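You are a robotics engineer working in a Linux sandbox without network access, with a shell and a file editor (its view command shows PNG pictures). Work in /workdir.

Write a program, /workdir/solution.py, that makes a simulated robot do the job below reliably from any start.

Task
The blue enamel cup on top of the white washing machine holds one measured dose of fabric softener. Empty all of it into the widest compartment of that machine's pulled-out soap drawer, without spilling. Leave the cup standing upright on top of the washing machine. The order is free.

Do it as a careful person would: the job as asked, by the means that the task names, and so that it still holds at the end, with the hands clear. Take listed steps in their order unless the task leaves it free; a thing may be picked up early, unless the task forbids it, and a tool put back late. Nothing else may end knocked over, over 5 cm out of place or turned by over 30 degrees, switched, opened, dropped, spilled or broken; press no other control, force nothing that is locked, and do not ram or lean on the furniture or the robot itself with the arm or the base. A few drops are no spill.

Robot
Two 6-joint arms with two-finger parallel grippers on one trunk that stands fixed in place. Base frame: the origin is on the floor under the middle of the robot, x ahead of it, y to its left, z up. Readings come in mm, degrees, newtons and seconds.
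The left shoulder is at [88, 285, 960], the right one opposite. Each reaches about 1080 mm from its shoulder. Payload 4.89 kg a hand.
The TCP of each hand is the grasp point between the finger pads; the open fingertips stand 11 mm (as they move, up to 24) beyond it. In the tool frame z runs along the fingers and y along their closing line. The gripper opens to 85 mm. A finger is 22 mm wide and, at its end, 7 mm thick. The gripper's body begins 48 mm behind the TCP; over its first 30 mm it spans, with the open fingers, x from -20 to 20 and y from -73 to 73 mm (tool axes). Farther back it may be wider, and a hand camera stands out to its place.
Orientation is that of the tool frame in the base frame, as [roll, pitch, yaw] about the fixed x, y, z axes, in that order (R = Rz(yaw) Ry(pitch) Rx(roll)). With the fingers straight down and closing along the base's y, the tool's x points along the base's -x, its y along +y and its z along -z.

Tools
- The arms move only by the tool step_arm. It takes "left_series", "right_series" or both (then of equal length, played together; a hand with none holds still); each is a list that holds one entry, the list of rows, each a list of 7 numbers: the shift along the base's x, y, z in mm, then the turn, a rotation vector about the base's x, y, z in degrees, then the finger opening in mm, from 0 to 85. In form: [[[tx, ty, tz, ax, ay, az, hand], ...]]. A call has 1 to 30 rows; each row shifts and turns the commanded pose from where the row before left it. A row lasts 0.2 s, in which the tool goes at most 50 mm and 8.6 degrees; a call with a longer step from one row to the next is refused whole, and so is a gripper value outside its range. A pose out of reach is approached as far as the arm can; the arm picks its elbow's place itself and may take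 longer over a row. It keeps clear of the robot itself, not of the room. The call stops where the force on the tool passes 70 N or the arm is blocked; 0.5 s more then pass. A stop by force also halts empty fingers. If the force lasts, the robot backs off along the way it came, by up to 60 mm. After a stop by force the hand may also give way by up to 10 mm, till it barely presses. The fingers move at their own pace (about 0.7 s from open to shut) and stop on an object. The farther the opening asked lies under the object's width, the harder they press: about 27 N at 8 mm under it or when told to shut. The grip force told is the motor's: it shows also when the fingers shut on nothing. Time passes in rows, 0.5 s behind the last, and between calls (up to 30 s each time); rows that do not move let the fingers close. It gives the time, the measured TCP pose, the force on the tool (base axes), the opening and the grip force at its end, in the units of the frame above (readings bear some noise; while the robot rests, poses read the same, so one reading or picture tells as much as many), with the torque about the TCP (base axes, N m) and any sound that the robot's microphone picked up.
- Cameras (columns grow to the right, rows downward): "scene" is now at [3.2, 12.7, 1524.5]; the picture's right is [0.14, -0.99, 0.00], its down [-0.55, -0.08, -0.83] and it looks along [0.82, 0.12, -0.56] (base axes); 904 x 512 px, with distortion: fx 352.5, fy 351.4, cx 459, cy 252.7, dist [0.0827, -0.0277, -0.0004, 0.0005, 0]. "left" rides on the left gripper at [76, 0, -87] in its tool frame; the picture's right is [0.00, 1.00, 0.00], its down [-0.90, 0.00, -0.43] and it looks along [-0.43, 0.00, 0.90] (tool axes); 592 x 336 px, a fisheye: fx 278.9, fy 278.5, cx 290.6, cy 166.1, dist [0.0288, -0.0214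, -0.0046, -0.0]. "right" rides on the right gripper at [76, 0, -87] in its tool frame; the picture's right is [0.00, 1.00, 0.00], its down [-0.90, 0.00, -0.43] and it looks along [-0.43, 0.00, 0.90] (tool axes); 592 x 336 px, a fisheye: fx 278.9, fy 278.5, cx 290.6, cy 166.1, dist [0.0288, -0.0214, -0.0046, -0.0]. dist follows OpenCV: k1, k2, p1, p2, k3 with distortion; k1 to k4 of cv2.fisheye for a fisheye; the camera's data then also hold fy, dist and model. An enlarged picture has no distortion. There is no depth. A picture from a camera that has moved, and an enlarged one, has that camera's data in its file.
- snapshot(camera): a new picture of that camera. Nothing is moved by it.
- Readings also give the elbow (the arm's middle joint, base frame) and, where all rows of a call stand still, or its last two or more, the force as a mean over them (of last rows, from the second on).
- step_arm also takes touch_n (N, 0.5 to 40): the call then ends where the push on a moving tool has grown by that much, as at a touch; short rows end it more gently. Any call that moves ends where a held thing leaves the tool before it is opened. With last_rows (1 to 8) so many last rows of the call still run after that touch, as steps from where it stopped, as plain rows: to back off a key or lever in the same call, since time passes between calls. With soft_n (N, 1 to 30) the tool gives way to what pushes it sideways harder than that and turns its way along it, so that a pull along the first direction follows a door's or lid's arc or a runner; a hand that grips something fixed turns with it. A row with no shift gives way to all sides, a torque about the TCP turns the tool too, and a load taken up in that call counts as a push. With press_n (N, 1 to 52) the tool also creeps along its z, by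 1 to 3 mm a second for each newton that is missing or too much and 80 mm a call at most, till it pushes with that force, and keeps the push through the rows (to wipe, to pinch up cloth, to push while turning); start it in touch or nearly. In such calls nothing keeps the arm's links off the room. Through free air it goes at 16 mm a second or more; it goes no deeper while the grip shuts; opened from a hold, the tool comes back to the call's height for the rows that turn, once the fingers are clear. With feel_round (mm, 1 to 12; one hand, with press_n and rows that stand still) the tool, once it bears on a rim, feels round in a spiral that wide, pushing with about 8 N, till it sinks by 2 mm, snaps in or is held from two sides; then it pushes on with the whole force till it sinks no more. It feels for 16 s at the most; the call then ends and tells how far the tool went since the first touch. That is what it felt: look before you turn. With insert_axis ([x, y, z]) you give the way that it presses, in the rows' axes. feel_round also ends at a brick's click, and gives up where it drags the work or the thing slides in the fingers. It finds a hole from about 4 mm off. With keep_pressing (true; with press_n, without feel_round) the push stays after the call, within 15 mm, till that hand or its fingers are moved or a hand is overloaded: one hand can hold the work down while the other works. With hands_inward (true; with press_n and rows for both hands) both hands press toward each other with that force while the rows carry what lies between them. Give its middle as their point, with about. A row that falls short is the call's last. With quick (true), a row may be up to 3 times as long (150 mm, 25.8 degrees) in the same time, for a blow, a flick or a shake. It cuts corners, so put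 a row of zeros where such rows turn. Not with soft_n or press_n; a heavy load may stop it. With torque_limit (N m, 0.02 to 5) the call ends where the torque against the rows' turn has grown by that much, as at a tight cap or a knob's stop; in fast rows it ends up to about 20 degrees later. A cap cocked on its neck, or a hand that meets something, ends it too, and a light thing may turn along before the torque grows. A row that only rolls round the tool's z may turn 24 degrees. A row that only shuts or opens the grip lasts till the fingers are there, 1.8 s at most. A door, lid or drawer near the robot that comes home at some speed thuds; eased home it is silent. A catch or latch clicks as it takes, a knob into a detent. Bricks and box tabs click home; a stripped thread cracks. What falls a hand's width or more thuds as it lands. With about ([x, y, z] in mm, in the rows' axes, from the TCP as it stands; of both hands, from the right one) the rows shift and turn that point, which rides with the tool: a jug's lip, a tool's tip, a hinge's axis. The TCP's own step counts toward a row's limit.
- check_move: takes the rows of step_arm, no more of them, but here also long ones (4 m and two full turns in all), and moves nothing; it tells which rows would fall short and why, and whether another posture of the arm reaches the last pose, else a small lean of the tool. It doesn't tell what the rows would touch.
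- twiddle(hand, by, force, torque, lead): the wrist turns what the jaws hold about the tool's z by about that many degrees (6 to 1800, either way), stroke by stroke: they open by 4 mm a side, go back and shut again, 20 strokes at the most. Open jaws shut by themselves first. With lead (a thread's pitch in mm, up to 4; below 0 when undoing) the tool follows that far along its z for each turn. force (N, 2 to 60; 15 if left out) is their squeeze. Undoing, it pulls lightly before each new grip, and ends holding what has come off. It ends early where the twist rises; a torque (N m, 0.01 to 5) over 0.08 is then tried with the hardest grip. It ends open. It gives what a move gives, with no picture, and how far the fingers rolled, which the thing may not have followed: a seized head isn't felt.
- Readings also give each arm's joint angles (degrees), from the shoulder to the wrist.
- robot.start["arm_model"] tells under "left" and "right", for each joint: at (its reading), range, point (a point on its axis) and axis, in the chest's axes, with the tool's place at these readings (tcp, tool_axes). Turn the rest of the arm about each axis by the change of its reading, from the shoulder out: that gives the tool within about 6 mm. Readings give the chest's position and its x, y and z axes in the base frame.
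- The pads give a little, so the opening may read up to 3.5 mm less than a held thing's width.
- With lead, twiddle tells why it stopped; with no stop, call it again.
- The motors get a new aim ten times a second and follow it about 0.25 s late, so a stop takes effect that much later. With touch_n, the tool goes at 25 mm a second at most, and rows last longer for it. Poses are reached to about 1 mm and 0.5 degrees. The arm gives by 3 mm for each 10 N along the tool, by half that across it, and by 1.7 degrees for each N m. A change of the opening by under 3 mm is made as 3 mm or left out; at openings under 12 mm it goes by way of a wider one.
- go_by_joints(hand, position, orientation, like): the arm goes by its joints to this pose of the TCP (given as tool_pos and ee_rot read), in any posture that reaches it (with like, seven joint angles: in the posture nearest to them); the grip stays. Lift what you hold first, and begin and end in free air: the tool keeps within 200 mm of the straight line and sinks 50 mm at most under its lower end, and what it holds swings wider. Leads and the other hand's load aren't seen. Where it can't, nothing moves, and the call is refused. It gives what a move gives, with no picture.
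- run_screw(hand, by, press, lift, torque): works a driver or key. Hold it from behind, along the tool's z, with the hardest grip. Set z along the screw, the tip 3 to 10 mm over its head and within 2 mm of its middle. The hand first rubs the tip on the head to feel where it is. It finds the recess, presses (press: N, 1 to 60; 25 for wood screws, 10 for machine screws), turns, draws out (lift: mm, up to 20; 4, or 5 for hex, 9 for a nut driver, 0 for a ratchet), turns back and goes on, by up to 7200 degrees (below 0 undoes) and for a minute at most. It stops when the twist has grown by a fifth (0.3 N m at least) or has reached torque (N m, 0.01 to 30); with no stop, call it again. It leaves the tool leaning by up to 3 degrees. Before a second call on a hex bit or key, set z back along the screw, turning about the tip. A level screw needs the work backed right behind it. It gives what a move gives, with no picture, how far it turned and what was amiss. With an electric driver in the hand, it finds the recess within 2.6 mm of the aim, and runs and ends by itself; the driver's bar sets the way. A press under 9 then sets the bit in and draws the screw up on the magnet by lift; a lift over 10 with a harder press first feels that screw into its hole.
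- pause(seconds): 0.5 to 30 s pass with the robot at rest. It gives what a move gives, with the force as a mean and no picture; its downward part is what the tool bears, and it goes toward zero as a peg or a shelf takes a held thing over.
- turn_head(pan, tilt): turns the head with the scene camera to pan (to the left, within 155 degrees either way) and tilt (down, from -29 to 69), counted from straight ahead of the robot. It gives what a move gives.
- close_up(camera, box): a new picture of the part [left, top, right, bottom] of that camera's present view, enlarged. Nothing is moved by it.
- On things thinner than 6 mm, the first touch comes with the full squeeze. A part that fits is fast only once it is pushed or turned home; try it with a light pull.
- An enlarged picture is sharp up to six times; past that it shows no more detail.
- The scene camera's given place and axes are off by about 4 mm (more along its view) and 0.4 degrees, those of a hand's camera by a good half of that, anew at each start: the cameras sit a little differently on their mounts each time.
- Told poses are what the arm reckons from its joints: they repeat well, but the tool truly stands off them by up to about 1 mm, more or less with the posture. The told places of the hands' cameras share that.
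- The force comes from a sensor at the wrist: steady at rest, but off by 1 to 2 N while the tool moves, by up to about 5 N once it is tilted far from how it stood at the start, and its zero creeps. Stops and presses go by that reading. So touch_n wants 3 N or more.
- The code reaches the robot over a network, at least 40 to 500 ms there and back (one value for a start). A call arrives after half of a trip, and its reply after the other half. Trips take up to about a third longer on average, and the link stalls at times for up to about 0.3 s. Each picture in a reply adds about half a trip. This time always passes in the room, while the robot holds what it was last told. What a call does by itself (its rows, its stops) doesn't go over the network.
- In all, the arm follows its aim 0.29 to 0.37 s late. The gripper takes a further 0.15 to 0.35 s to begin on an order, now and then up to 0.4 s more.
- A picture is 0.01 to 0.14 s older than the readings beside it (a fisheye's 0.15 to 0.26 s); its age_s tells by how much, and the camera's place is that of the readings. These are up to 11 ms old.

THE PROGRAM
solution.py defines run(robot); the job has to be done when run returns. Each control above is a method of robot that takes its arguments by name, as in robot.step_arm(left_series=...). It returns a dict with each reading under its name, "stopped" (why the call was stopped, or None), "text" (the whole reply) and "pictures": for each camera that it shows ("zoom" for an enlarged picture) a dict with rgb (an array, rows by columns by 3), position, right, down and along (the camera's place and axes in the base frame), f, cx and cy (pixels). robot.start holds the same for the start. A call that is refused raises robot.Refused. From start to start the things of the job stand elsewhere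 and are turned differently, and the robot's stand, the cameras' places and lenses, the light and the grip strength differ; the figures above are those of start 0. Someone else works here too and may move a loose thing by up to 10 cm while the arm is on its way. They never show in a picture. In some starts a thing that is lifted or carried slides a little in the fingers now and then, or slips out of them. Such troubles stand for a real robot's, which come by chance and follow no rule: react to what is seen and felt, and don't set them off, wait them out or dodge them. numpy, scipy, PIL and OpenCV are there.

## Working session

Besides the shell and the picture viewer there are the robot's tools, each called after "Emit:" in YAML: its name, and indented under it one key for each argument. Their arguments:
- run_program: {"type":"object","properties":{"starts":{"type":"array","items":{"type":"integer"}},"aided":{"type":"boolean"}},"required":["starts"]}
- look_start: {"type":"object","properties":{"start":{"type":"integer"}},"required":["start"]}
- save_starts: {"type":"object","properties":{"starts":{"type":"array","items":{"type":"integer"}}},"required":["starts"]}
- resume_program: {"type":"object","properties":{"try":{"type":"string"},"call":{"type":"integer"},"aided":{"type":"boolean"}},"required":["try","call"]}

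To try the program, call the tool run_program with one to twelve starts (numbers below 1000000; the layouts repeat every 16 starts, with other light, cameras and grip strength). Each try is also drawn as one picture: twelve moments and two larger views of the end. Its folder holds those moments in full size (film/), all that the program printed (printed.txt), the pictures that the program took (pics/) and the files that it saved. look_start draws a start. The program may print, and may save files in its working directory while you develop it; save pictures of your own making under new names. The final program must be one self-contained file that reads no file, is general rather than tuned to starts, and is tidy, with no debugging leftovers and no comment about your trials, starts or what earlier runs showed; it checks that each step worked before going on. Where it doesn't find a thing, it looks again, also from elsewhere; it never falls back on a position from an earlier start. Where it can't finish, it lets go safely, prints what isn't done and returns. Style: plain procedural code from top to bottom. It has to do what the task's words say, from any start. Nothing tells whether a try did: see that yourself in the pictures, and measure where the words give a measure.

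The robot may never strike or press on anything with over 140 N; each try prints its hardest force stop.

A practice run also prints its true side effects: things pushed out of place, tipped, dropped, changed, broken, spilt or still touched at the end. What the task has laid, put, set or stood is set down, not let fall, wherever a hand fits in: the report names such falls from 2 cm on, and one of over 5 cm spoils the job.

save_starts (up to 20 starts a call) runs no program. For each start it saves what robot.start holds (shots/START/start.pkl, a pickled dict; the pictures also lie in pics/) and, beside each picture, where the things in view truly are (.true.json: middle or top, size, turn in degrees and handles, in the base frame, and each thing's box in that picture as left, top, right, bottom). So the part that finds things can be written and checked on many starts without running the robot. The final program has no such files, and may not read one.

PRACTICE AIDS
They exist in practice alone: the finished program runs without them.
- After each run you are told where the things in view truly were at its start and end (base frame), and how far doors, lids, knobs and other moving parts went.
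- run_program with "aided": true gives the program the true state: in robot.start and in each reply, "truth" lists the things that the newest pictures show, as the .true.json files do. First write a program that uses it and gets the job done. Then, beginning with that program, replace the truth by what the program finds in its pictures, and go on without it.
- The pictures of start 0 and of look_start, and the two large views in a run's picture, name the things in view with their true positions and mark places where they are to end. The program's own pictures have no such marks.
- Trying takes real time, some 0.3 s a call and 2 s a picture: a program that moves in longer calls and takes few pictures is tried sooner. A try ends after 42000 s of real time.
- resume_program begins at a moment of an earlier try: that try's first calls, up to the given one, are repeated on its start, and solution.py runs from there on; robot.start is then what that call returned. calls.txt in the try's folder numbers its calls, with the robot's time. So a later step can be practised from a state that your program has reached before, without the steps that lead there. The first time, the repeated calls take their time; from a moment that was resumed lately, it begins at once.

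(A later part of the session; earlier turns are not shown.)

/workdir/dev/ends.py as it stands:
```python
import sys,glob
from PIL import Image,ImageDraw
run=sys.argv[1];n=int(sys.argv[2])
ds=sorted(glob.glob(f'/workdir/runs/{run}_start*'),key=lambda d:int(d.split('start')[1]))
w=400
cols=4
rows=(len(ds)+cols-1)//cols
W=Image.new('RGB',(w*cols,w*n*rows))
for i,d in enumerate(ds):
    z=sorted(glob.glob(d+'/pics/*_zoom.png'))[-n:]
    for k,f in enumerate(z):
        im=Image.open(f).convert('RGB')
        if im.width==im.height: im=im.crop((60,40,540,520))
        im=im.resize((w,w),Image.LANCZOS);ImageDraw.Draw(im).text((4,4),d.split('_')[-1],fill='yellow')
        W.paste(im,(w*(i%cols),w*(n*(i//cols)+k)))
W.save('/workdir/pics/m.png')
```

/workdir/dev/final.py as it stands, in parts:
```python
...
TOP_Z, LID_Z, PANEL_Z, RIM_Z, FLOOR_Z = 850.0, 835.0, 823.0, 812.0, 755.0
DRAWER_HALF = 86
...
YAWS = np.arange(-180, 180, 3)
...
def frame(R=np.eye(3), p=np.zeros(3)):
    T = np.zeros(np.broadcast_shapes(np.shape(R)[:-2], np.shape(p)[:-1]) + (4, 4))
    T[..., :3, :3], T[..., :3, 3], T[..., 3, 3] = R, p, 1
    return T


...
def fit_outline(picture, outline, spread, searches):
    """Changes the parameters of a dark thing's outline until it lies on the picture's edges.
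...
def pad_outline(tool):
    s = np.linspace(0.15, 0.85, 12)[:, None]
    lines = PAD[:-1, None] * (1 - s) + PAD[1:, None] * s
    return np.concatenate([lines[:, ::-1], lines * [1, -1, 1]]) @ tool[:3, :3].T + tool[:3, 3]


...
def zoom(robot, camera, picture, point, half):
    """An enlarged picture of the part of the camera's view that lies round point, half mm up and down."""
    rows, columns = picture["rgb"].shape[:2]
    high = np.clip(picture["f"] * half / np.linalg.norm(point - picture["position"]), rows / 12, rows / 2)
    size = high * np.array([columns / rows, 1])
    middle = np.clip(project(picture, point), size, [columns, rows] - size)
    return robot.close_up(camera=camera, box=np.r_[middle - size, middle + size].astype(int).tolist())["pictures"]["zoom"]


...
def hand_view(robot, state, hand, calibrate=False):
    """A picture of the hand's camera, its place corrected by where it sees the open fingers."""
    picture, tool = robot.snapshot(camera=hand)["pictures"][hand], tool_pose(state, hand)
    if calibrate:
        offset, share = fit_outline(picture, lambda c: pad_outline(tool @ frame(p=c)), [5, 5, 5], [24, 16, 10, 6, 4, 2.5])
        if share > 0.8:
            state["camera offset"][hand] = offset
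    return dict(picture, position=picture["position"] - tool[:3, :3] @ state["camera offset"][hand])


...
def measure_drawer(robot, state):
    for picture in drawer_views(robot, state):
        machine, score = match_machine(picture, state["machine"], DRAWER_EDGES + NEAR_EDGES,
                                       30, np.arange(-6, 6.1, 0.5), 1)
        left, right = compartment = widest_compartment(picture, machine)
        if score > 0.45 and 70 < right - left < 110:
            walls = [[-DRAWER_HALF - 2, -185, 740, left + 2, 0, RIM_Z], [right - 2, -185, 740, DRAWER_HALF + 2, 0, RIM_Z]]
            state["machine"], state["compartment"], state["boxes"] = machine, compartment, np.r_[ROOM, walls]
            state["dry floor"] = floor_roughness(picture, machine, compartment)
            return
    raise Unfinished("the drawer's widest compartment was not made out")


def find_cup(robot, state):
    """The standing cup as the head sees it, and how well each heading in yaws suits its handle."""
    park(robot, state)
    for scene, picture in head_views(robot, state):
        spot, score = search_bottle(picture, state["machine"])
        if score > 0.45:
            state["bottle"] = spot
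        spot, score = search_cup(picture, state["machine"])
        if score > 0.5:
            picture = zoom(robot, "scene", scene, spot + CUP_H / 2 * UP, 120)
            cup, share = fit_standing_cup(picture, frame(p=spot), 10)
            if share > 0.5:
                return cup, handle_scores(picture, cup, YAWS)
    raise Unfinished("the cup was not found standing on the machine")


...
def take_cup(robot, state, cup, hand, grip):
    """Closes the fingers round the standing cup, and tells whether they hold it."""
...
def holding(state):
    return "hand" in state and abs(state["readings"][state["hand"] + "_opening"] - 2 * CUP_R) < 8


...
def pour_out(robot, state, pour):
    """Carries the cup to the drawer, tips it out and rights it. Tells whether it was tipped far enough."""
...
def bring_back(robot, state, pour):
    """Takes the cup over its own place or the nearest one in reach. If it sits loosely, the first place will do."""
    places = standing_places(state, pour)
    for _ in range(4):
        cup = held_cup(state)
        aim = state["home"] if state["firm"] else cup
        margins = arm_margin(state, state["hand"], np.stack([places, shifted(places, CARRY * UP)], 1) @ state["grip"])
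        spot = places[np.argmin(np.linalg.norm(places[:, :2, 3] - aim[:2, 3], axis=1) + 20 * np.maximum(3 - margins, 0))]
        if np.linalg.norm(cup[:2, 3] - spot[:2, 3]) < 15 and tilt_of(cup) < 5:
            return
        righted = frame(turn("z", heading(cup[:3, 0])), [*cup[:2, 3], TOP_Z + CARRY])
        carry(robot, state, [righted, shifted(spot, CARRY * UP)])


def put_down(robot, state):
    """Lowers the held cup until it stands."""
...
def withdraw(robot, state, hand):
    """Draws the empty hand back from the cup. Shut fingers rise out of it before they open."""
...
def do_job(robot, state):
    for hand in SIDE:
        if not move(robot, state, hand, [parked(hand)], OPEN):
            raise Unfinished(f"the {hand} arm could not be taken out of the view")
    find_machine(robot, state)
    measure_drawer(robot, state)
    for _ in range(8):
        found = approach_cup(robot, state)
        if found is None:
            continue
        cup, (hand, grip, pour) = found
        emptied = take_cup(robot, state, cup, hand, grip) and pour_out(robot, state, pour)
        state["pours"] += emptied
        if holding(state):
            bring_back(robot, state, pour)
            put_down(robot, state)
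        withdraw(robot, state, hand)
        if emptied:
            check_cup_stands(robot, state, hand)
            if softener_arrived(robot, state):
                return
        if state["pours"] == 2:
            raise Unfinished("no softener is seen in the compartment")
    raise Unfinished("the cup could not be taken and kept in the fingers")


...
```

```bash
cd /workdir/dev; python - <<'E'
s=open('final.py').read()
def rep(a,b):
    global s
    assert s.count(a)==1,a
    s=s.replace(a,b)
rep('''    return robot.close_up(camera=camera, box=np.r_[middle - size, middle + size].astype(int).tolist())["pictures"]["zoom"]
''','''    box = np.r_[middle - size, middle + size].astype(int).tolist()
    return robot.close_up(camera=camera, box=box)["pictures"]["zoom"]
''')
rep('''        offset, share = fit_outline(picture, lambda c: pad_outline(tool @ frame(p=c)), [5, 5, 5], [24, 16, 10, 6, 4, 2.5])
''','''        searches = [24, 16, 10, 6, 4, 2.5]
        offset, share = fit_outline(picture, lambda c: pad_outline(tool @ frame(p=c)), [5, 5, 5], searches)
''')
rep('''            walls = [[-DRAWER_HALF - 2, -185, 740, left + 2, 0, RIM_Z], [right - 2, -185, 740, DRAWER_HALF + 2, 0, RIM_Z]]
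''','''            walls = [[low - 2, -185, 740, high + 2, 0, RIM_Z]
                     for low, high in ((-DRAWER_HALF, left), (right, DRAWER_HALF))]
''')
rep('''        spot = places[np.argmin(np.linalg.norm(places[:, :2, 3] - aim[:2, 3], axis=1) + 20 * np.maximum(3 - margins, 0))]
''','''        costs = np.linalg.norm(places[:, :2, 3] - aim[:2, 3], axis=1) + 20 * np.maximum(3 - margins, 0)
        spot = places[costs.argmin()]
''')
rep('''        emptied = take_cup(robot, state, cup, hand, grip) and pour_out(robot, state, pour)
        state["pours"] += emptied
        if holding(state):
            bring_back(robot, state, pour)
            put_down(robot, state)
        withdraw(robot, state, hand)
''','''        try:
            emptied = take_cup(robot, state, cup, hand, grip) and pour_out(robot, state, pour)
            state["pours"] += emptied
        finally:
            if holding(state):
                bring_back(robot, state, pour)
                put_down(robot, state)
            withdraw(robot, state, hand)
''')
rep("and how well each heading in yaws suits","and how well each heading in YAWS suits")
open('final.py','w').write(s)
E
awk 'length>120{print FILENAME": "FNR": "length}' final.py
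python - <<'E'
import ast,re
src=open('/workdir/dev/final.py').read()
t=ast.parse(src)
names=[n.name for n in t.body if isinstance(n,(ast.FunctionDef,ast.ClassDef))]
for n in t.body:
    if isinstance(n,ast.Assign):
        for x in ast.walk(n.targets[0]):
            if isinstance(x,ast.Name): names.append(x.id)
print([n for n in names if len(re.findall(r'\b'+n+r'\b',src))<2])
E
cp final.py ../solution.py; cd ..; python -c "import solution"; rm -rf __pycache__
```

```text
[]
```

Emit:
run_program:
  starts: [100,101,102,103,104,105,106,107,108,109,110,111]

```text
start 100: the program ran to its end; ended at 87 s after 46 calls; force stops 0; side effects: none; picture: runs/016_start100/film.png
truly, at the start (base frame, mm): enamel cup middle [941.0, 179.0, 890.0], turned 31.0 degrees; washing machine soap drawer middle [772.0, 2.0, 770.0], slid to 200.0 (shut 0.0, open 200.0); washing machine top top [1184.0, 152.0, 850.0], turned -45.0 degrees; tumble dryer program dial middle [517.0, 382.0, 776.0], turned to 0.0 degrees (shut 0.0, open 315.0); tumble dryer power button middle [632.0, 278.0, 760.0], slid to -0.0 (shut 0.0, open 2.0); face cloth middle [582.0, 622.0, 853.0], its own corners [[400.0, 608.0, 853.0], [588.0, 445.0, 853.0], [755.0, 634.0, 853.0], [567.0, 797.0, 853.0]], 100% lying open; tumble dryer start button middle [706.0, 204.0, 760.0], slid to -0.0 (shut 0.0, open 2.0); wool scarf middle [836.0, 483.0, 853.0], its own corners [[613.0, 382.0, 853.0], [723.0, 268.0, 853.0], [1053.0, 585.0, 853.0], [943.0, 699.0, 853.0]], 100% lying open; tumble dryer water tank middle [445.0, 570.0, 768.0], slid to 0.0 (shut 0.0, open 200.0)
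truly, at the end (base frame, mm): enamel cup middle [942.0, 178.0, 890.0], turned 32.0 degrees; washing machine soap drawer middle [772.0, 2.0, 770.0], slid to 200.0 (shut 0.0, open 200.0); washing machine top top [1184.0, 152.0, 850.0], turned -45.0 degrees; face cloth middle [582.0, 622.0, 853.0], its own corners [[400.0, 608.0, 853.0], [588.0, 445.0, 853.0], [755.0, 634.0, 853.0], [567.0, 797.0, 853.0]], 100% lying open; tumble dryer water tank middle [445.0, 570.0, 768.0], slid to 0.0 (shut 0.0, open 200.0); tumble dryer program dial middle [517.0, 382.0, 776.0], turned to 0.0 degrees (shut 0.0, open 315.0)
truly, parts that move: washing machine soap drawer slides from 0 (shut) to 200 (open) mm: 200 at the start, 200 to 200 on the way, 200 at the end; tumble dryer program dial turns from 0 (shut) to 315 (open) degrees: 0 at the start, 0 to 0 on the way, 0 at the end; tumble dryer power button slides from 0 (shut) to 2 (open) mm: -0 at the start, -0 to -0 on the way, -0 at the end; tumble dryer start button slides from 0 (shut) to 2 (open) mm: -0 at the start, -0 to -0 on the way, -0 at the end; tumble dryer water tank slides from 0 (shut) to 200 (open) mm: 0 at the start, 0 to 0 on the way, 0 at the end; washing machine program dial turns from 0 (shut) to 315 (open) degrees: 0 at the start, 0 to 0 on the way, 0 at the end; washing machine power button slides from 0 (shut) to 2 (open) mm: -0 at the start, -0 to -0 on the way, -0 at the end
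Done: the softener is in the widest compartment and the cup stands on the machine.

start 101: the program ran to its end; ended at 99 s after 46 calls; force stops 0; side effects: none; picture: runs/016_start101/film.png
truly, at the start (base frame, mm): enamel cup middle [821.0, 215.0, 890.0], turned -22.0 degrees; washing machine soap drawer middle [666.0, 37.0, 770.0], slid to 200.0 (shut 0.0, open 200.0); washing machine top top [1078.0, 187.0, 850.0], turned -45.0 degrees; wool scarf middle [730.0, 518.0, 853.0], its own corners [[507.0, 418.0, 853.0], [617.0, 304.0, 853.0], [947.0, 620.0, 853.0], [837.0, 735.0, 853.0]], 100% lying open; tumble dryer power button middle [526.0, 314.0, 760.0], slid to -0.0 (shut 0.0, open 2.0); tumble dryer program dial middle [411.0, 418.0, 776.0], turned to 0.0 degrees (shut 0.0, open 315.0); face cloth middle [476.0, 658.0, 853.0], its own corners [[293.0, 644.0, 853.0], [482.0, 480.0, 853.0], [649.0, 669.0, 853.0], [461.0, 833.0, 853.0]], 100% lying open; tumble dryer start button middle [600.0, 239.0, 760.0], slid to -0.0 (shut 0.0, open 2.0)
truly, at the end (base frame, mm): enamel cup middle [821.0, 216.0, 890.0], turned -13.0 degrees; washing machine soap drawer middle [666.0, 37.0, 770.0], slid to 200.0 (shut 0.0, open 200.0); washing machine top top [1078.0, 187.0, 850.0], turned -45.0 degrees; hand towel middle [635.0, -667.0, 1094.0], its own corners [[728.0, -560.0, 977.0], [530.0, -747.0, 981.0], [545.0, -768.0, 978.0], [743.0, -582.0, 982.0]], 15% lying open; face cloth middle [476.0, 658.0, 853.0], its own corners [[293.0, 644.0, 853.0], [482.0, 480.0, 853.0], [649.0, 669.0, 853.0], [461.0, 833.0, 853.0]], 100% lying open; tumble dryer program dial middle [411.0, 418.0, 776.0], turned to 0.0 degrees (shut 0.0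, open 315.0)
truly, parts that move: washing machine soap drawer slides from 0 (shut) to 200 (open) mm: 200 at the start, 200 to 200 on the way, 200 at the end; tumble dryer power button slides from 0 (shut) to 2 (open) mm: -0 at the start, -0 to -0 on the way, -0 at the end; tumble dryer program dial turns from 0 (shut) to 315 (open) degrees: 0 at the start, 0 to 0 on the way, 0 at the end; tumble dryer start button slides from 0 (shut) to 2 (open) mm: -0 at the start, -0 to -0 on the way, -0 at the end; washing machine program dial turns from 0 (shut) to 315 (open) degrees: 0 at the start, 0 to 0 on the way, 0 at the end; washing machine power button slides from 0 (shut) to 2 (open) mm: -0 at the start, -0 to -0 on the way, -0 at the end
Done: the softener is in the widest compartment and the cup stands on the machine.

start 102: the program ran to its end; ended at 98 s after 46 calls; force stops 0; side effects: none; picture: runs/016_start102/film.png
truly, at the start (base frame, mm): enamel cup middle [995.0, 174.0, 890.0], turned -56.0 degrees; washing machine soap drawer middle [701.0, 2.0, 770.0], slid to 200.0 (shut 0.0, open 200.0); washing machine top top [1114.0, 152.0, 850.0], turned -45.0 degrees; tumble dryer program dial middle [446.0, 382.0, 776.0], turned to 0.0 degrees (shut 0.0, open 315.0); tumble dryer power button middle [561.0, 278.0, 760.0], slid to -0.0 (shut 0.0, open 2.0); tumble dryer start button middle [635.0, 204.0, 760.0], slid to -0.0 (shut 0.0, open 2.0)
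truly, at the end (base frame, mm): enamel cup middle [990.0, 173.0, 890.0], turned -66.0 degrees; washing machine soap drawer middle [701.0, 2.0, 770.0], slid to 200.0 (shut 0.0, open 200.0); washing machine top top [1114.0, 152.0, 850.0], turned -45.0 degrees; face cloth middle [511.0, 622.0, 853.0], its own corners [[329.0, 608.0, 853.0], [517.0, 445.0, 853.0], [685.0, 634.0, 853.0], [496.0, 797.0, 853.0]], 100% lying open; tumble dryer program dial middle [446.0, 382.0, 776.0], turned to 0.0 degrees (shut 0.0, open 315.0); tumble dryer water tank middle [375.0, 570.0, 768.0], slid to 0.0 (shut 0.0, open 200.0); hand towel middle [670.0, -702.0, 1094.0], its own corners [[763.0, -595.0, 977.0], [565.0, -782.0, 981.0], [580.0, -803.0, 978.0], [778.0, -617.0, 982.0]], 15% lying open
truly, parts that move: washing machine soap drawer slides from 0 (shut) to 200 (open) mm: 200 at the start, 200 to 200 on the way, 200 at the end; tumble dryer program dial turns from 0 (shut) to 315 (open) degrees: 0 at the start, 0 to 0 on the way, 0 at the end; tumble dryer power button slides from 0 (shut) to 2 (open) mm: -0 at the start, -0 to -0 on the way, -0 at the end; tumble dryer start button slides from 0 (shut) to 2 (open) mm: -0 at the start, -0 to -0 on the way, -0 at the end; tumble dryer water tank slides from 0 (shut) to 200 (open) mm: 0 at the start, 0 to 0 on the way, 0 at the end; washing machine program dial turns from 0 (shut) to 315 (open) degrees: 0 at the start, 0 to 0 on the way, 0 at the end; washer isolator switch turns from -8 (shut) to 8 (open) degrees: 8 at the start, 8 to 8 on the way, 8 at the end; clothes peg arm turns from 0 (shut) to 18 (open) degrees: -0 at the start, -0 to -0 on the way, -0 at the end
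Done: the softener is in the widest compartment and the cup stands on the machine.

start 103: the program ran to its end; ended at 96 s after 47 calls; force stops 0; side effects: none; picture: runs/016_start103/film.png
truly, at the start (base frame, mm): enamel cup middle [1013.0, 280.0, 890.0], turned 101.0 degrees; washing machine soap drawer middle [772.0, 2.0, 770.0], slid to 200.0 (shut 0.0, open 200.0); washing machine top top [1184.0, 152.0, 850.0], turned -45.0 degrees; tumble dryer program dial middle [517.0, 382.0, 776.0], turned to 0.0 degrees (shut 0.0, open 315.0); face cloth middle [582.0, 622.0, 853.0], its own corners [[400.0, 608.0, 853.0], [588.0, 445.0, 853.0], [755.0, 634.0, 853.0], [567.0, 797.0, 853.0]], 100% lying open; tumble dryer power button middle [632.0, 278.0, 760.0], slid to -0.0 (shut 0.0, open 2.0); wool scarf middle [836.0, 483.0, 853.0], its own corners [[613.0, 382.0, 853.0], [723.0, 268.0, 853.0], [1053.0, 585.0, 853.0], [943.0, 699.0, 853.0]], 100% lying open
truly, at the end (base frame, mm): enamel cup middle [1014.0, 280.0, 890.0], turned 98.0 degrees; washing machine soap drawer middle [772.0, 2.0, 770.0], slid to 200.0 (shut 0.0, open 200.0); washing machine top top [1184.0, 152.0, 850.0], turned -45.0 degrees; face cloth middle [582.0, 622.0, 853.0], its own corners [[400.0, 608.0, 853.0], [588.0, 445.0, 853.0], [755.0, 634.0, 853.0], [567.0, 797.0, 853.0]], 100% lying open; tumble dryer water tank middle [445.0, 570.0, 768.0], slid to 0.0 (shut 0.0, open 200.0); tumble dryer program dial middle [517.0, 382.0, 776.0], turned to 0.0 degrees (shut 0.0, open 315.0)
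truly, parts that move: washing machine soap drawer slides from 0 (shut) to 200 (open) mm: 200 at the start, 200 to 200 on the way, 200 at the end; tumble dryer program dial turns from 0 (shut) to 315 (open) degrees: 0 at the start, 0 to 0 on the way, 0 at the end; tumble dryer power button slides from 0 (shut) to 2 (open) mm: -0 at the start, -0 to -0 on the way, -0 at the end; tumble dryer water tank slides from 0 (shut) to 200 (open) mm: 0 at the start, 0 to 0 on the way, 0 at the end; washing machine program dial turns from 0 (shut) to 315 (open) degrees: 0 at the start, 0 to 0 on the way, 0 at the end; tumble dryer start button slides from 0 (shut) to 2 (open) mm: -0 at the start, -0 to -0 on the way, -0 at the end; washer isolator switch turns from -8 (shut) to 8 (open) degrees: 8 at the start, 8 to 8 on the way, 8 at the end; washing machine tap turns from 0 (shut) to 90 (open) degrees: 0 at the start, 0 to 0 on the way, 0 at the end
Done: the softener is in the widest compartment and the cup stands on the machine.

start 104: the program ran to its end; ended at 100 s after 48 calls; force stops 0; side effects: none; picture: runs/016_start104/film.png
truly, at the start (base frame, mm): enamel cup middle [834.0, 174.0, 890.0], turned -146.0 degrees; washing machine soap drawer middle [666.0, 37.0, 770.0], slid to 200.0 (shut 0.0, open 200.0); washing machine top top [1078.0, 187.0, 850.0], turned -45.0 degrees; tumble dryer program dial middle [411.0, 418.0, 776.0], turned to 0.0 degrees (shut 0.0, open 315.0); wool scarf middle [730.0, 518.0, 853.0], its own corners [[507.0, 418.0, 853.0], [617.0, 304.0, 853.0], [947.0, 620.0, 853.0], [837.0, 735.0, 853.0]], 100% lying open; tumble dryer power button middle [526.0, 314.0, 760.0], slid to -0.0 (shut 0.0, open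 2.0); face cloth middle [476.0, 658.0, 853.0], its own corners [[293.0, 644.0, 853.0], [482.0, 480.0, 853.0], [649.0, 669.0, 853.0], [461.0, 833.0, 853.0]], 100% lying open; tumble dryer start button middle [600.0, 239.0, 760.0], slid to -0.0 (shut 0.0, open 2.0)
truly, at the end (base frame, mm): enamel cup middle [834.0, 174.0, 890.0], turned -148.0 degrees; washing machine soap drawer middle [666.0, 37.0, 770.0], slid to 200.0 (shut 0.0, open 200.0); washing machine top top [1078.0, 187.0, 850.0], turned -45.0 degrees; hand towel middle [635.0, -667.0, 1094.0], its own corners [[728.0, -560.0, 977.0], [530.0, -747.0, 981.0], [545.0, -768.0, 978.0], [743.0, -582.0, 982.0]], 15% lying open; face cloth middle [476.0, 658.0, 853.0], its own corners [[293.0, 644.0, 853.0], [482.0, 480.0, 853.0], [649.0, 669.0, 853.0], [461.0, 833.0, 853.0]], 100% lying open; tumble dryer program dial middle [411.0, 418.0, 776.0], turned to 0.0 degrees (shut 0.0, open 315.0)
truly, parts that move: washing machine soap drawer slides from 0 (shut) to 200 (open) mm: 200 at the start, 200 to 200 on the way, 200 at the end; tumble dryer program dial turns from 0 (shut) to 315 (open) degrees: 0 at the start, 0 to 0 on the way, 0 at the end; tumble dryer power button slides from 0 (shut) to 2 (open) mm: -0 at the start, -0 to -0 on the way, -0 at the end; tumble dryer start button slides from 0 (shut) to 2 (open) mm: -0 at the start, -0 to -0 on the way, -0 at the end; washing machine program dial turns from 0 (shut) to 315 (open) degrees: 0 at the start, 0 to 0 on the way, 0 at the end; washing machine power button slides from 0 (shut) to 2 (open) mm: -0 at the start, -0 to -0 on the way, -0 at the end
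Done: the softener is in the widest compartment and the cup stands on the machine.

start 105: the program ran to its end; ended at 104 s after 47 calls; force stops 0; side effects: none; picture: runs/016_start105/film.png
truly, at the start (base frame, mm): enamel cup middle [848.0, 112.0, 890.0], turned 171.0 degrees; washing machine soap drawer middle [701.0, 2.0, 770.0], slid to 200.0 (shut 0.0, open 200.0); washing machine top top [1114.0, 152.0, 850.0], turned -45.0 degrees; tumble dryer power button middle [561.0, 278.0, 760.0], slid to -0.0 (shut 0.0, open 2.0); tumble dryer program dial middle [446.0, 382.0, 776.0], turned to 0.0 degrees (shut 0.0, open 315.0); tumble dryer start button middle [635.0, 204.0, 760.0], slid to -0.0 (shut 0.0, open 2.0)
truly, at the end (base frame, mm): enamel cup middle [848.0, 112.0, 890.0], turned 171.0 degrees; washing machine soap drawer middle [701.0, 2.0, 770.0], slid to 200.0 (shut 0.0, open 200.0); washing machine top top [1114.0, 152.0, 850.0], turned -45.0 degrees; face cloth middle [511.0, 622.0, 853.0], its own corners [[329.0, 608.0, 853.0], [517.0, 445.0, 853.0], [685.0, 634.0, 853.0], [496.0, 797.0, 853.0]], 100% lying open; tumble dryer program dial middle [446.0, 382.0, 776.0], turned to 0.0 degrees (shut 0.0, open 315.0); tumble dryer water tank middle [375.0, 570.0, 768.0], slid to 0.0 (shut 0.0, open 200.0); hand towel middle [670.0, -702.0, 1094.0], its own corners [[763.0, -595.0, 977.0], [565.0, -782.0, 981.0], [580.0, -803.0, 978.0], [778.0, -617.0, 982.0]], 15% lying open
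truly, parts that move: washing machine soap drawer slides from 0 (shut) to 200 (open) mm: 200 at the start, 200 to 200 on the way, 200 at the end; tumble dryer power button slides from 0 (shut) to 2 (open) mm: -0 at the start, -0 to -0 on the way, -0 at the end; tumble dryer program dial turns from 0 (shut) to 315 (open) degrees: 0 at the start, 0 to 0 on the way, 0 at the end; tumble dryer start button slides from 0 (shut) to 2 (open) mm: -0 at the start, -0 to -0 on the way, -0 at the end; tumble dryer water tank slides from 0 (shut) to 200 (open) mm: 0 at the start, 0 to 0 on the way, 0 at the end; washing machine program dial turns from 0 (shut) to 315 (open) degrees: 0 at the start, 0 to 0 on the way, 0 at the end; washing machine power button slides from 0 (shut) to 2 (open) mm: -0 at the start, -0 to -0 on the way, -0 at the end; washing machine start button slides from 0 (shut) to 2 (open) mm: -0 at the start, -0 to -0 on the way, -0 at the end
Done: the softener is in the widest compartment and the cup stands on the machine.

start 106: the program ran to its end; ended at 161 s after 90 calls; force stops 0; side effects: none; picture: runs/016_start106/film.png
truly, at the start (base frame, mm): enamel cup middle [988.0, -24.0, 890.0], turned 149.0 degrees; washing machine soap drawer middle [701.0, 2.0, 770.0], slid to 200.0 (shut 0.0, open 200.0); washing machine top top [1114.0, 152.0, 850.0], turned -45.0 degrees; tumble dryer power button middle [561.0, 278.0, 760.0], slid to -0.0 (shut 0.0, open 2.0); tumble dryer program dial middle [446.0, 382.0, 776.0], turned to 0.0 degrees (shut 0.0, open 315.0); tumble dryer start button middle [635.0, 204.0, 760.0], slid to -0.0 (shut 0.0, open 2.0)
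truly, at the end (base frame, mm): enamel cup middle [986.0, -26.0, 890.0], turned 150.0 degrees; washing machine soap drawer middle [701.0, 2.0, 770.0], slid to 200.0 (shut 0.0, open 200.0); washing machine top top [1114.0, 152.0, 850.0], turned -45.0 degrees; face cloth middle [511.0, 622.0, 853.0], its own corners [[329.0, 608.0, 853.0], [517.0, 445.0, 853.0], [685.0, 634.0, 853.0], [496.0, 797.0, 853.0]], 100% lying open; tumble dryer program dial middle [446.0, 382.0, 776.0], turned to 0.0 degrees (shut 0.0, open 315.0); tumble dryer water tank middle [375.0, 570.0, 768.0], slid to 0.0 (shut 0.0, open 200.0); hand towel middle [670.0, -702.0, 1094.0], its own corners [[763.0, -595.0, 977.0], [565.0, -782.0, 981.0], [580.0, -803.0, 978.0], [778.0, -617.0, 982.0]], 15% lying open
truly, parts that move: washing machine soap drawer slides from 0 (shut) to 200 (open) mm: 200 at the start, 200 to 200 on the way, 200 at the end; tumble dryer power button slides from 0 (shut) to 2 (open) mm: -0 at the start, -0 to -0 on the way, -0 at the end; tumble dryer program dial turns from 0 (shut) to 315 (open) degrees: 0 at the start, 0 to 0 on the way, 0 at the end; tumble dryer start button slides from 0 (shut) to 2 (open) mm: -0 at the start, -0 to -0 on the way, -0 at the end; tumble dryer water tank slides from 0 (shut) to 200 (open) mm: 0 at the start, 0 to 0 on the way, 0 at the end; washing machine program dial turns from 0 (shut) to 315 (open) degrees: 0 at the start, 0 to 0 on the way, 0 at the end; washing machine power button slides from 0 (shut) to 2 (open) mm: -0 at the start, -0 to -0 on the way, -0 at the end; washing machine start button slides from 0 (shut) to 2 (open) mm: -0 at the start, -0 to -0 on the way, -0 at the end
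Done: the softener is in the widest compartment and the cup stands on the machine.

start 107: the program ran to its end; ended at 118 s after 72 calls; force stops 0; side effects: none; picture: runs/016_start107/film.png
truly, at the start (base frame, mm): enamel cup middle [903.0, 296.0, 890.0], turned -37.0 degrees; washing machine soap drawer middle [701.0, 73.0, 770.0], slid to 200.0 (shut 0.0, open 200.0); washing machine top top [1114.0, 223.0, 850.0], turned -45.0 degrees; face cloth middle [511.0, 693.0, 853.0], its own corners [[329.0, 679.0, 853.0], [517.0, 516.0, 853.0], [685.0, 705.0, 853.0], [496.0, 868.0, 853.0]], 100% lying open; wool scarf middle [765.0, 554.0, 853.0], its own corners [[542.0, 453.0, 853.0], [652.0, 339.0, 853.0], [982.0, 656.0, 853.0], [872.0, 770.0, 853.0]], 100% lying open; tumble dryer program dial middle [446.0, 453.0, 776.0], turned to 0.0 degrees (shut 0.0, open 315.0); stain soak bottle middle [878.0, 615.0, 1460.0], turned -46.0 degrees
truly, at the end (base frame, mm): enamel cup middle [903.0, 296.0, 890.0], turned -37.0 degrees; washing machine soap drawer middle [701.0, 73.0, 770.0], slid to 200.0 (shut 0.0, open 200.0); washing machine top top [1114.0, 223.0, 850.0], turned -45.0 degrees; tumble dryer start button middle [635.0, 275.0, 760.0], slid to -0.0 (shut 0.0, open 2.0); wool scarf middle [765.0, 554.0, 853.0], its own corners [[542.0, 453.0, 853.0], [652.0, 339.0, 853.0], [982.0, 656.0, 853.0], [872.0, 770.0, 853.0]], 100% lying open; tumble dryer power button middle [561.0, 349.0, 760.0], slid to -0.0 (shut 0.0, open 2.0); washing machine program dial middle [906.0, 22.0, 776.0], turned to 0.0 degrees (shut 0.0, open 315.0); hand towel middle [670.0, -632.0, 1094.0], its own corners [[763.0, -525.0, 977.0],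 [565.0, -711.0, 981.0], [580.0, -732.0, 978.0], [778.0, -547.0, 982.0]], 15% lying open; softener bottle middle [1174.0, 212.0, 975.0], turned -45.0 degrees; laundry tablet middle [1138.0, 474.0, 863.0], turned -45.0 degrees; tumble dryer program dial middle [446.0, 453.0, 776.0], turned to 0.0 degrees (shut 0.0, open 315.0); laundry tablet middle [1196.0, 421.0, 863.0], turned -45.0 degrees; plastic dish middle [1195.0, 417.0, 857.0], turned -45.0 degrees
truly, parts that move: washing machine soap drawer slides from 0 (shut) to 200 (open) mm: 200 at the start, 200 to 200 on the way, 200 at the end; tumble dryer program dial turns from 0 (shut) to 315 (open) degrees: 0 at the start, 0 to 0 on the way, 0 at the end; washing machine program dial turns from 0 (shut) to 315 (open) degrees: 0 at the start, 0 to 0 on the way, 0 at the end; tumble dryer start button slides from 0 (shut) to 2 (open) mm: -0 at the start, -0 to -0 on the way, -0 at the end; tumble dryer power button slides from 0 (shut) to 2 (open) mm: -0 at the start, -0 to -0 on the way, -0 at the end
Not done: the cup could not be taken and kept in the fingers. The cup has not been tipped out.

start 108: the program ran to its end; ended at 93 s after 46 calls; force stops 0; side effects: none; picture: runs/016_start108/film.png
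truly, at the start (base frame, mm): enamel cup middle [1025.0, 91.0, 890.0], turned 97.0 degrees; washing machine soap drawer middle [701.0, 2.0, 770.0], slid to 200.0 (shut 0.0, open 200.0); washing machine top top [1114.0, 152.0, 850.0], turned -45.0 degrees; tumble dryer program dial middle [446.0, 382.0, 776.0], turned to 0.0 degrees (shut 0.0, open 315.0); tumble dryer power button middle [561.0, 278.0, 760.0], slid to -0.0 (shut 0.0, open 2.0); tumble dryer start button middle [635.0, 204.0, 760.0], slid to -0.0 (shut 0.0, open 2.0)
truly, at the end (base frame, mm): enamel cup middle [1025.0, 89.0, 890.0], turned 96.0 degrees; washing machine soap drawer middle [701.0, 2.0, 770.0], slid to 200.0 (shut 0.0, open 200.0); washing machine top top [1114.0, 152.0, 850.0], turned -45.0 degrees; face cloth middle [511.0, 622.0, 853.0], its own corners [[329.0, 608.0, 853.0], [517.0, 445.0, 853.0], [685.0, 634.0, 853.0], [496.0, 797.0, 853.0]], 100% lying open; tumble dryer program dial middle [446.0, 382.0, 776.0], turned to 0.0 degrees (shut 0.0, open 315.0); tumble dryer water tank middle [375.0, 570.0, 768.0], slid to 0.0 (shut 0.0, open 200.0); hand towel middle [670.0, -702.0, 1094.0], its own corners [[763.0, -595.0, 977.0], [565.0, -782.0, 981.0], [580.0, -803.0, 978.0], [778.0, -617.0, 982.0]], 15% lying open
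truly, parts that move: washing machine soap drawer slides from 0 (shut) to 200 (open) mm: 200 at the start, 200 to 200 on the way, 200 at the end; tumble dryer program dial turns from 0 (shut) to 315 (open) degrees: 0 at the start, 0 to 0 on the way, 0 at the end; tumble dryer power button slides from 0 (shut) to 2 (open) mm: -0 at the start, -0 to -0 on the way, -0 at the end; tumble dryer start button slides from 0 (shut) to 2 (open) mm: -0 at the start, -0 to -0 on the way, -0 at the end; tumble dryer water tank slides from 0 (shut) to 200 (open) mm: 0 at the start, 0 to 0 on the way, 0 at the end; washing machine program dial turns from 0 (shut) to 315 (open) degrees: 0 at the start, 0 to 0 on the way, 0 at the end; washing machine power button slides from 0 (shut) to 2 (open) mm: -0 at the start, -0 to -0 on the way, -0 at the end; washing machine tap turns from 0 (shut) to 90 (open) degrees: 0 at the start, 0 to 0 on the way, 0 at the end
Done: the softener is in the widest compartment and the cup stands on the machine.

start 109: the program ran to its end; ended at 97 s after 46 calls; force stops 0; side effects: none; picture: runs/016_start109/film.png
truly, at the start (base frame, mm): enamel cup middle [992.0, -8.0, 890.0], turned 26.0 degrees; washing machine soap drawer middle [701.0, 2.0, 770.0], slid to 200.0 (shut 0.0, open 200.0); washing machine top top [1114.0, 152.0, 850.0], turned -45.0 degrees; tumble dryer power button middle [561.0, 278.0, 760.0], slid to -0.0 (shut 0.0, open 2.0); tumble dryer program dial middle [446.0, 382.0, 776.0], turned to 0.0 degrees (shut 0.0, open 315.0); tumble dryer start button middle [635.0, 204.0, 760.0], slid to -0.0 (shut 0.0, open 2.0)
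truly, at the end (base frame, mm): enamel cup middle [991.0, -9.0, 890.0], turned 25.0 degrees; washing machine soap drawer middle [701.0, 2.0, 770.0], slid to 200.0 (shut 0.0, open 200.0); washing machine top top [1114.0, 152.0, 850.0], turned -45.0 degrees; face cloth middle [511.0, 622.0, 853.0], its own corners [[329.0, 608.0, 853.0], [517.0, 445.0, 853.0], [685.0, 634.0, 853.0], [496.0, 797.0, 853.0]], 100% lying open; tumble dryer program dial middle [446.0, 382.0, 776.0], turned to 0.0 degrees (shut 0.0, open 315.0); tumble dryer water tank middle [375.0, 570.0, 768.0], slid to 0.0 (shut 0.0, open 200.0); hand towel middle [670.0, -702.0, 1094.0], its own corners [[763.0, -595.0, 977.0], [565.0, -782.0, 981.0], [580.0, -803.0, 978.0], [778.0, -617.0, 982.0]], 15% lying open
truly, parts that move: washing machine soap drawer slides from 0 (shut) to 200 (open) mm: 200 at the start, 200 to 200 on the way, 200 at the end; tumble dryer power button slides from 0 (shut) to 2 (open) mm: -0 at the start, -0 to -0 on the way, -0 at the end; tumble dryer program dial turns from 0 (shut) to 315 (open) degrees: 0 at the start, 0 to 0 on the way, 0 at the end; tumble dryer start button slides from 0 (shut) to 2 (open) mm: -0 at the start, -0 to -0 on the way, -0 at the end; tumble dryer water tank slides from 0 (shut) to 200 (open) mm: 0 at the start, 0 to 0 on the way, 0 at the end; washing machine program dial turns from 0 (shut) to 315 (open) degrees: 0 at the start, 0 to 0 on the way, 0 at the end; washing machine power button slides from 0 (shut) to 2 (open) mm: -0 at the start, -0 to -0 on the way, -0 at the end; washing machine start button slides from 0 (shut) to 2 (open) mm: -0 at the start, -0 to -0 on the way, -0 at the end
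Done: the softener is in the widest compartment and the cup stands on the machine.

start 110: the program ran to its end; ended at 93 s after 46 calls; force stops 0; side effects: none; picture: runs/016_start110/film.png
truly, at the start (base frame, mm): enamel cup middle [1050.0, 276.0, 890.0], turned -6.0 degrees; washing machine soap drawer middle [701.0, 2.0, 770.0], slid to 200.0 (shut 0.0, open 200.0); washing machine top top [1114.0, 152.0, 850.0], turned -45.0 degrees; face cloth middle [511.0, 622.0, 853.0], its own corners [[329.0, 608.0, 853.0], [517.0, 445.0, 853.0], [685.0, 634.0, 853.0], [496.0, 797.0, 853.0]], 100% lying open; wool scarf middle [765.0, 483.0, 853.0], its own corners [[542.0, 382.0, 853.0], [652.0, 268.0, 853.0], [982.0, 585.0, 853.0], [872.0, 699.0, 853.0]], 100% lying open; tumble dryer program dial middle [446.0, 382.0, 776.0], turned to 0.0 degrees (shut 0.0, open 315.0); stain soak bottle middle [878.0, 544.0, 1460.0], turned -46.0 degrees
truly, at the end (base frame, mm): enamel cup middle [1049.0, 276.0, 890.0], turned -6.0 degrees; washing machine soap drawer middle [701.0, 2.0, 770.0], slid to 200.0 (shut 0.0, open 200.0); washing machine top top [1114.0, 152.0, 850.0], turned -45.0 degrees; face cloth middle [511.0, 622.0, 853.0], its own corners [[329.0, 608.0, 853.0], [517.0, 445.0, 853.0], [685.0, 634.0, 853.0], [496.0, 797.0, 853.0]], 100% lying open; tumble dryer program dial middle [446.0, 382.0, 776.0], turned to 0.0 degrees (shut 0.0, open 315.0); tumble dryer water tank middle [375.0, 570.0, 768.0], slid to 0.0 (shut 0.0, open 200.0); hand towel middle [670.0, -702.0, 1094.0], its own corners [[763.0, -595.0, 977.0], [565.0, -782.0, 981.0], [580.0, -803.0, 978.0], [778.0, -617.0, 982.0]], 15% lying open
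truly, parts that move: washing machine soap drawer slides from 0 (shut) to 200 (open) mm: 200 at the start, 200 to 200 on the way, 200 at the end; tumble dryer program dial turns from 0 (shut) to 315 (open) degrees: 0 at the start, 0 to 0 on the way, 0 at the end; tumble dryer water tank slides from 0 (shut) to 200 (open) mm: 0 at the start, 0 to 0 on the way, 0 at the end; washing machine program dial turns from 0 (shut) to 315 (open) degrees: 0 at the start, 0 to 0 on the way, 0 at the end; tumble dryer start button slides from 0 (shut) to 2 (open) mm: -0 at the start, -0 to -0 on the way, -0 at the end; tumble dryer power button slides from 0 (shut) to 2 (open) mm: -0 at the start, -0 to -0 on the way, -0 at the end; washer isolator switch turns from -8 (shut) to 8 (open) degrees: 8 at the start, 8 to 8 on the way, 8 at the end; washing machine tap turns from 0 (shut) to 90 (open) degrees: 0 at the start, 0 to 0 on the way, 0 at the end
Done: the softener is in the widest compartment and the cup stands on the machine.

start 111: the program ran to its end; ended at 114 s after 48 calls; force stops 0; side effects: none; picture: runs/016_start111/film.png
truly, at the start (base frame, mm): enamel cup middle [922.0, 100.0, 890.0], turned 177.0 degrees; washing machine soap drawer middle [666.0, 37.0, 770.0], slid to 200.0 (shut 0.0, open 200.0); washing machine top top [1078.0, 188.0, 850.0], turned -45.0 degrees; wool scarf middle [730.0, 519.0, 853.0], its own corners [[507.0, 418.0, 853.0], [616.0, 304.0, 853.0], [946.0, 621.0, 853.0], [837.0, 735.0, 853.0]], 100% lying open; tumble dryer power button middle [526.0, 314.0, 760.0], slid to -0.0 (shut 0.0, open 2.0); tumble dryer program dial middle [410.0, 418.0, 776.0], turned to 0.0 degrees (shut 0.0, open 315.0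); face cloth middle [475.0, 658.0, 853.0], its own corners [[293.0, 644.0, 853.0], [482.0, 480.0, 853.0], [649.0, 669.0, 853.0], [461.0, 833.0, 853.0]], 100% lying open; tumble dryer start button middle [600.0, 240.0, 760.0], slid to -0.0 (shut 0.0, open 2.0)
truly, at the end (base frame, mm): enamel cup middle [923.0, 100.0, 890.0], turned 177.0 degrees; washing machine soap drawer middle [666.0, 37.0, 770.0], slid to 200.0 (shut 0.0, open 200.0); washing machine top top [1078.0, 188.0, 850.0], turned -45.0 degrees; face cloth middle [475.0, 658.0, 853.0], its own corners [[293.0, 644.0, 853.0], [482.0, 480.0, 853.0], [649.0, 669.0, 853.0], [461.0, 833.0, 853.0]], 100% lying open; hand towel middle [635.0, -667.0, 1094.0], its own corners [[728.0, -560.0, 977.0], [530.0, -747.0, 981.0], [545.0, -768.0, 978.0], [743.0, -582.0, 982.0]], 15% lying open; tumble dryer program dial middle [410.0, 418.0, 776.0], turned to 0.0 degrees (shut 0.0, open 315.0)
truly, parts that move: washing machine soap drawer slides from 0 (shut) to 200 (open) mm: 200 at the start, 200 to 200 on the way, 200 at the end; tumble dryer power button slides from 0 (shut) to 2 (open) mm: -0 at the start, -0 to -0 on the way, -0 at the end; tumble dryer program dial turns from 0 (shut) to 315 (open) degrees: 0 at the start, 0 to 0 on the way, 0 at the end; tumble dryer start button slides from 0 (shut) to 2 (open) mm: -0 at the start, -0 to -0 on the way, -0 at the end; washing machine program dial turns from 0 (shut) to 315 (open) degrees: 0 at the start, 0 to 0 on the way, 0 at the end; washing machine power button slides from 0 (shut) to 2 (open) mm: -0 at the start, -0 to -0 on the way, -0 at the end; washing machine start button slides from 0 (shut) to 2 (open) mm: -0 at the start, -0 to -0 on the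 way, -0 at the end
Done: the softener is in the widest compartment and the cup stands on the machine.
```

```bash
cd /workdir; cut -c1-110 runs/016_start107/calls.txt; ls runs/016_start107/pics/*.png | xargs -n1 basename | tr '\n' ' '; python dev/ends.py 016 1; cp pics/m.png pics/ends016.png
```

```text
1 1.5 s step_arm
2 4.2 s step_arm
3 5.5 s turn_head
4 5.5 s snapshot
5 5.8 s close_up
6 12.5 s step_arm
7 12.6 s snapshot
8 12.8 s close_up
9 19.6 s step_arm
10 20.7 s turn_head
11 20.8 s snapshot
12 20.9 s close_up
13 21.2 s close_up
14 25.1 s check_move
15 28.6 s step_arm
16 28.7 s snapshot
17 32.5 s step_arm
18 33.5 s turn_head
19 33.6 s snapshot
20 33.7 s close_up
21 34.0 s close_up
22 37.9 s check_move
23 41.3 s step_arm
24 41.4 s snapshot
25 45.0 s step_arm
26 46.1 s turn_head
27 46.1 s snapshot
28 46.3 s close_up
29 46.6 s close_up
30 50.6 s check_move
31 54.1 s step_arm
32 54.1 s snapshot
33 57.8 s step_arm
34 58.9 s turn_head
35 58.9 s snapshot
36 59.0 s close_up
37 59.3 s close_up
38 63.1 s check_move
39 66.6 s step_arm
40 66.7 s snapshot
41 70.3 s step_arm
42 71.4 s turn_head
43 71.4 s snapshot
44 71.5 s close_up
45 71.9 s close_up
46 75.8 s check_move
47 79.3 s step_arm
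48 79.3 s snapshot
49 83.0 s step_arm
50 84.0 s turn_head
51 84.1 s snapshot
52 84.2 s close_up
53 84.5 s close_up
54 88.5 s check_move
55 92.2 s step_arm
56 92.2 s snapshot
57 95.9 s step_arm
58 96.9 s turn_head
59 97.0 s snapshot
60 97.1 s close_up
61 97.5 s close_up
62 101.4 s check_move
63 104.9 s step_arm
64 104.9 s snapshot
65 108.6 s step_arm
66 109.6 s turn_head
67 109.7 s snapshot
68 109.8 s close_up
69 110.1 s close_up
70 114.3 s check_move
71 117.8 s step_arm
72 117.9 s snapshot
000_left.png 000_right.png 000_scene.png 005_scene.png 006_zoom.png 009_left.png 010_zoom.png 014_scene.png 015_zoom.png 016_zoom.png 020_left.png 023_scene.png 024_zoom.png 025_zoom.png 029_left.png 032_scene.png 033_zoom.png 034_zoom.png 038_left.png 041_scene.png 042_zoom.png 043_zoom.png 047_left.png 050_scene.png 051_zoom.png 052_zoom.png 056_left.png 059_scene.png 060_zoom.png 061_zoom.png 065_left.png 068_scene.png 069_zoom.png 070_zoom.png 074_left.png 077_scene.png 078_zoom.png 079_zoom.png 083_left.png 
```

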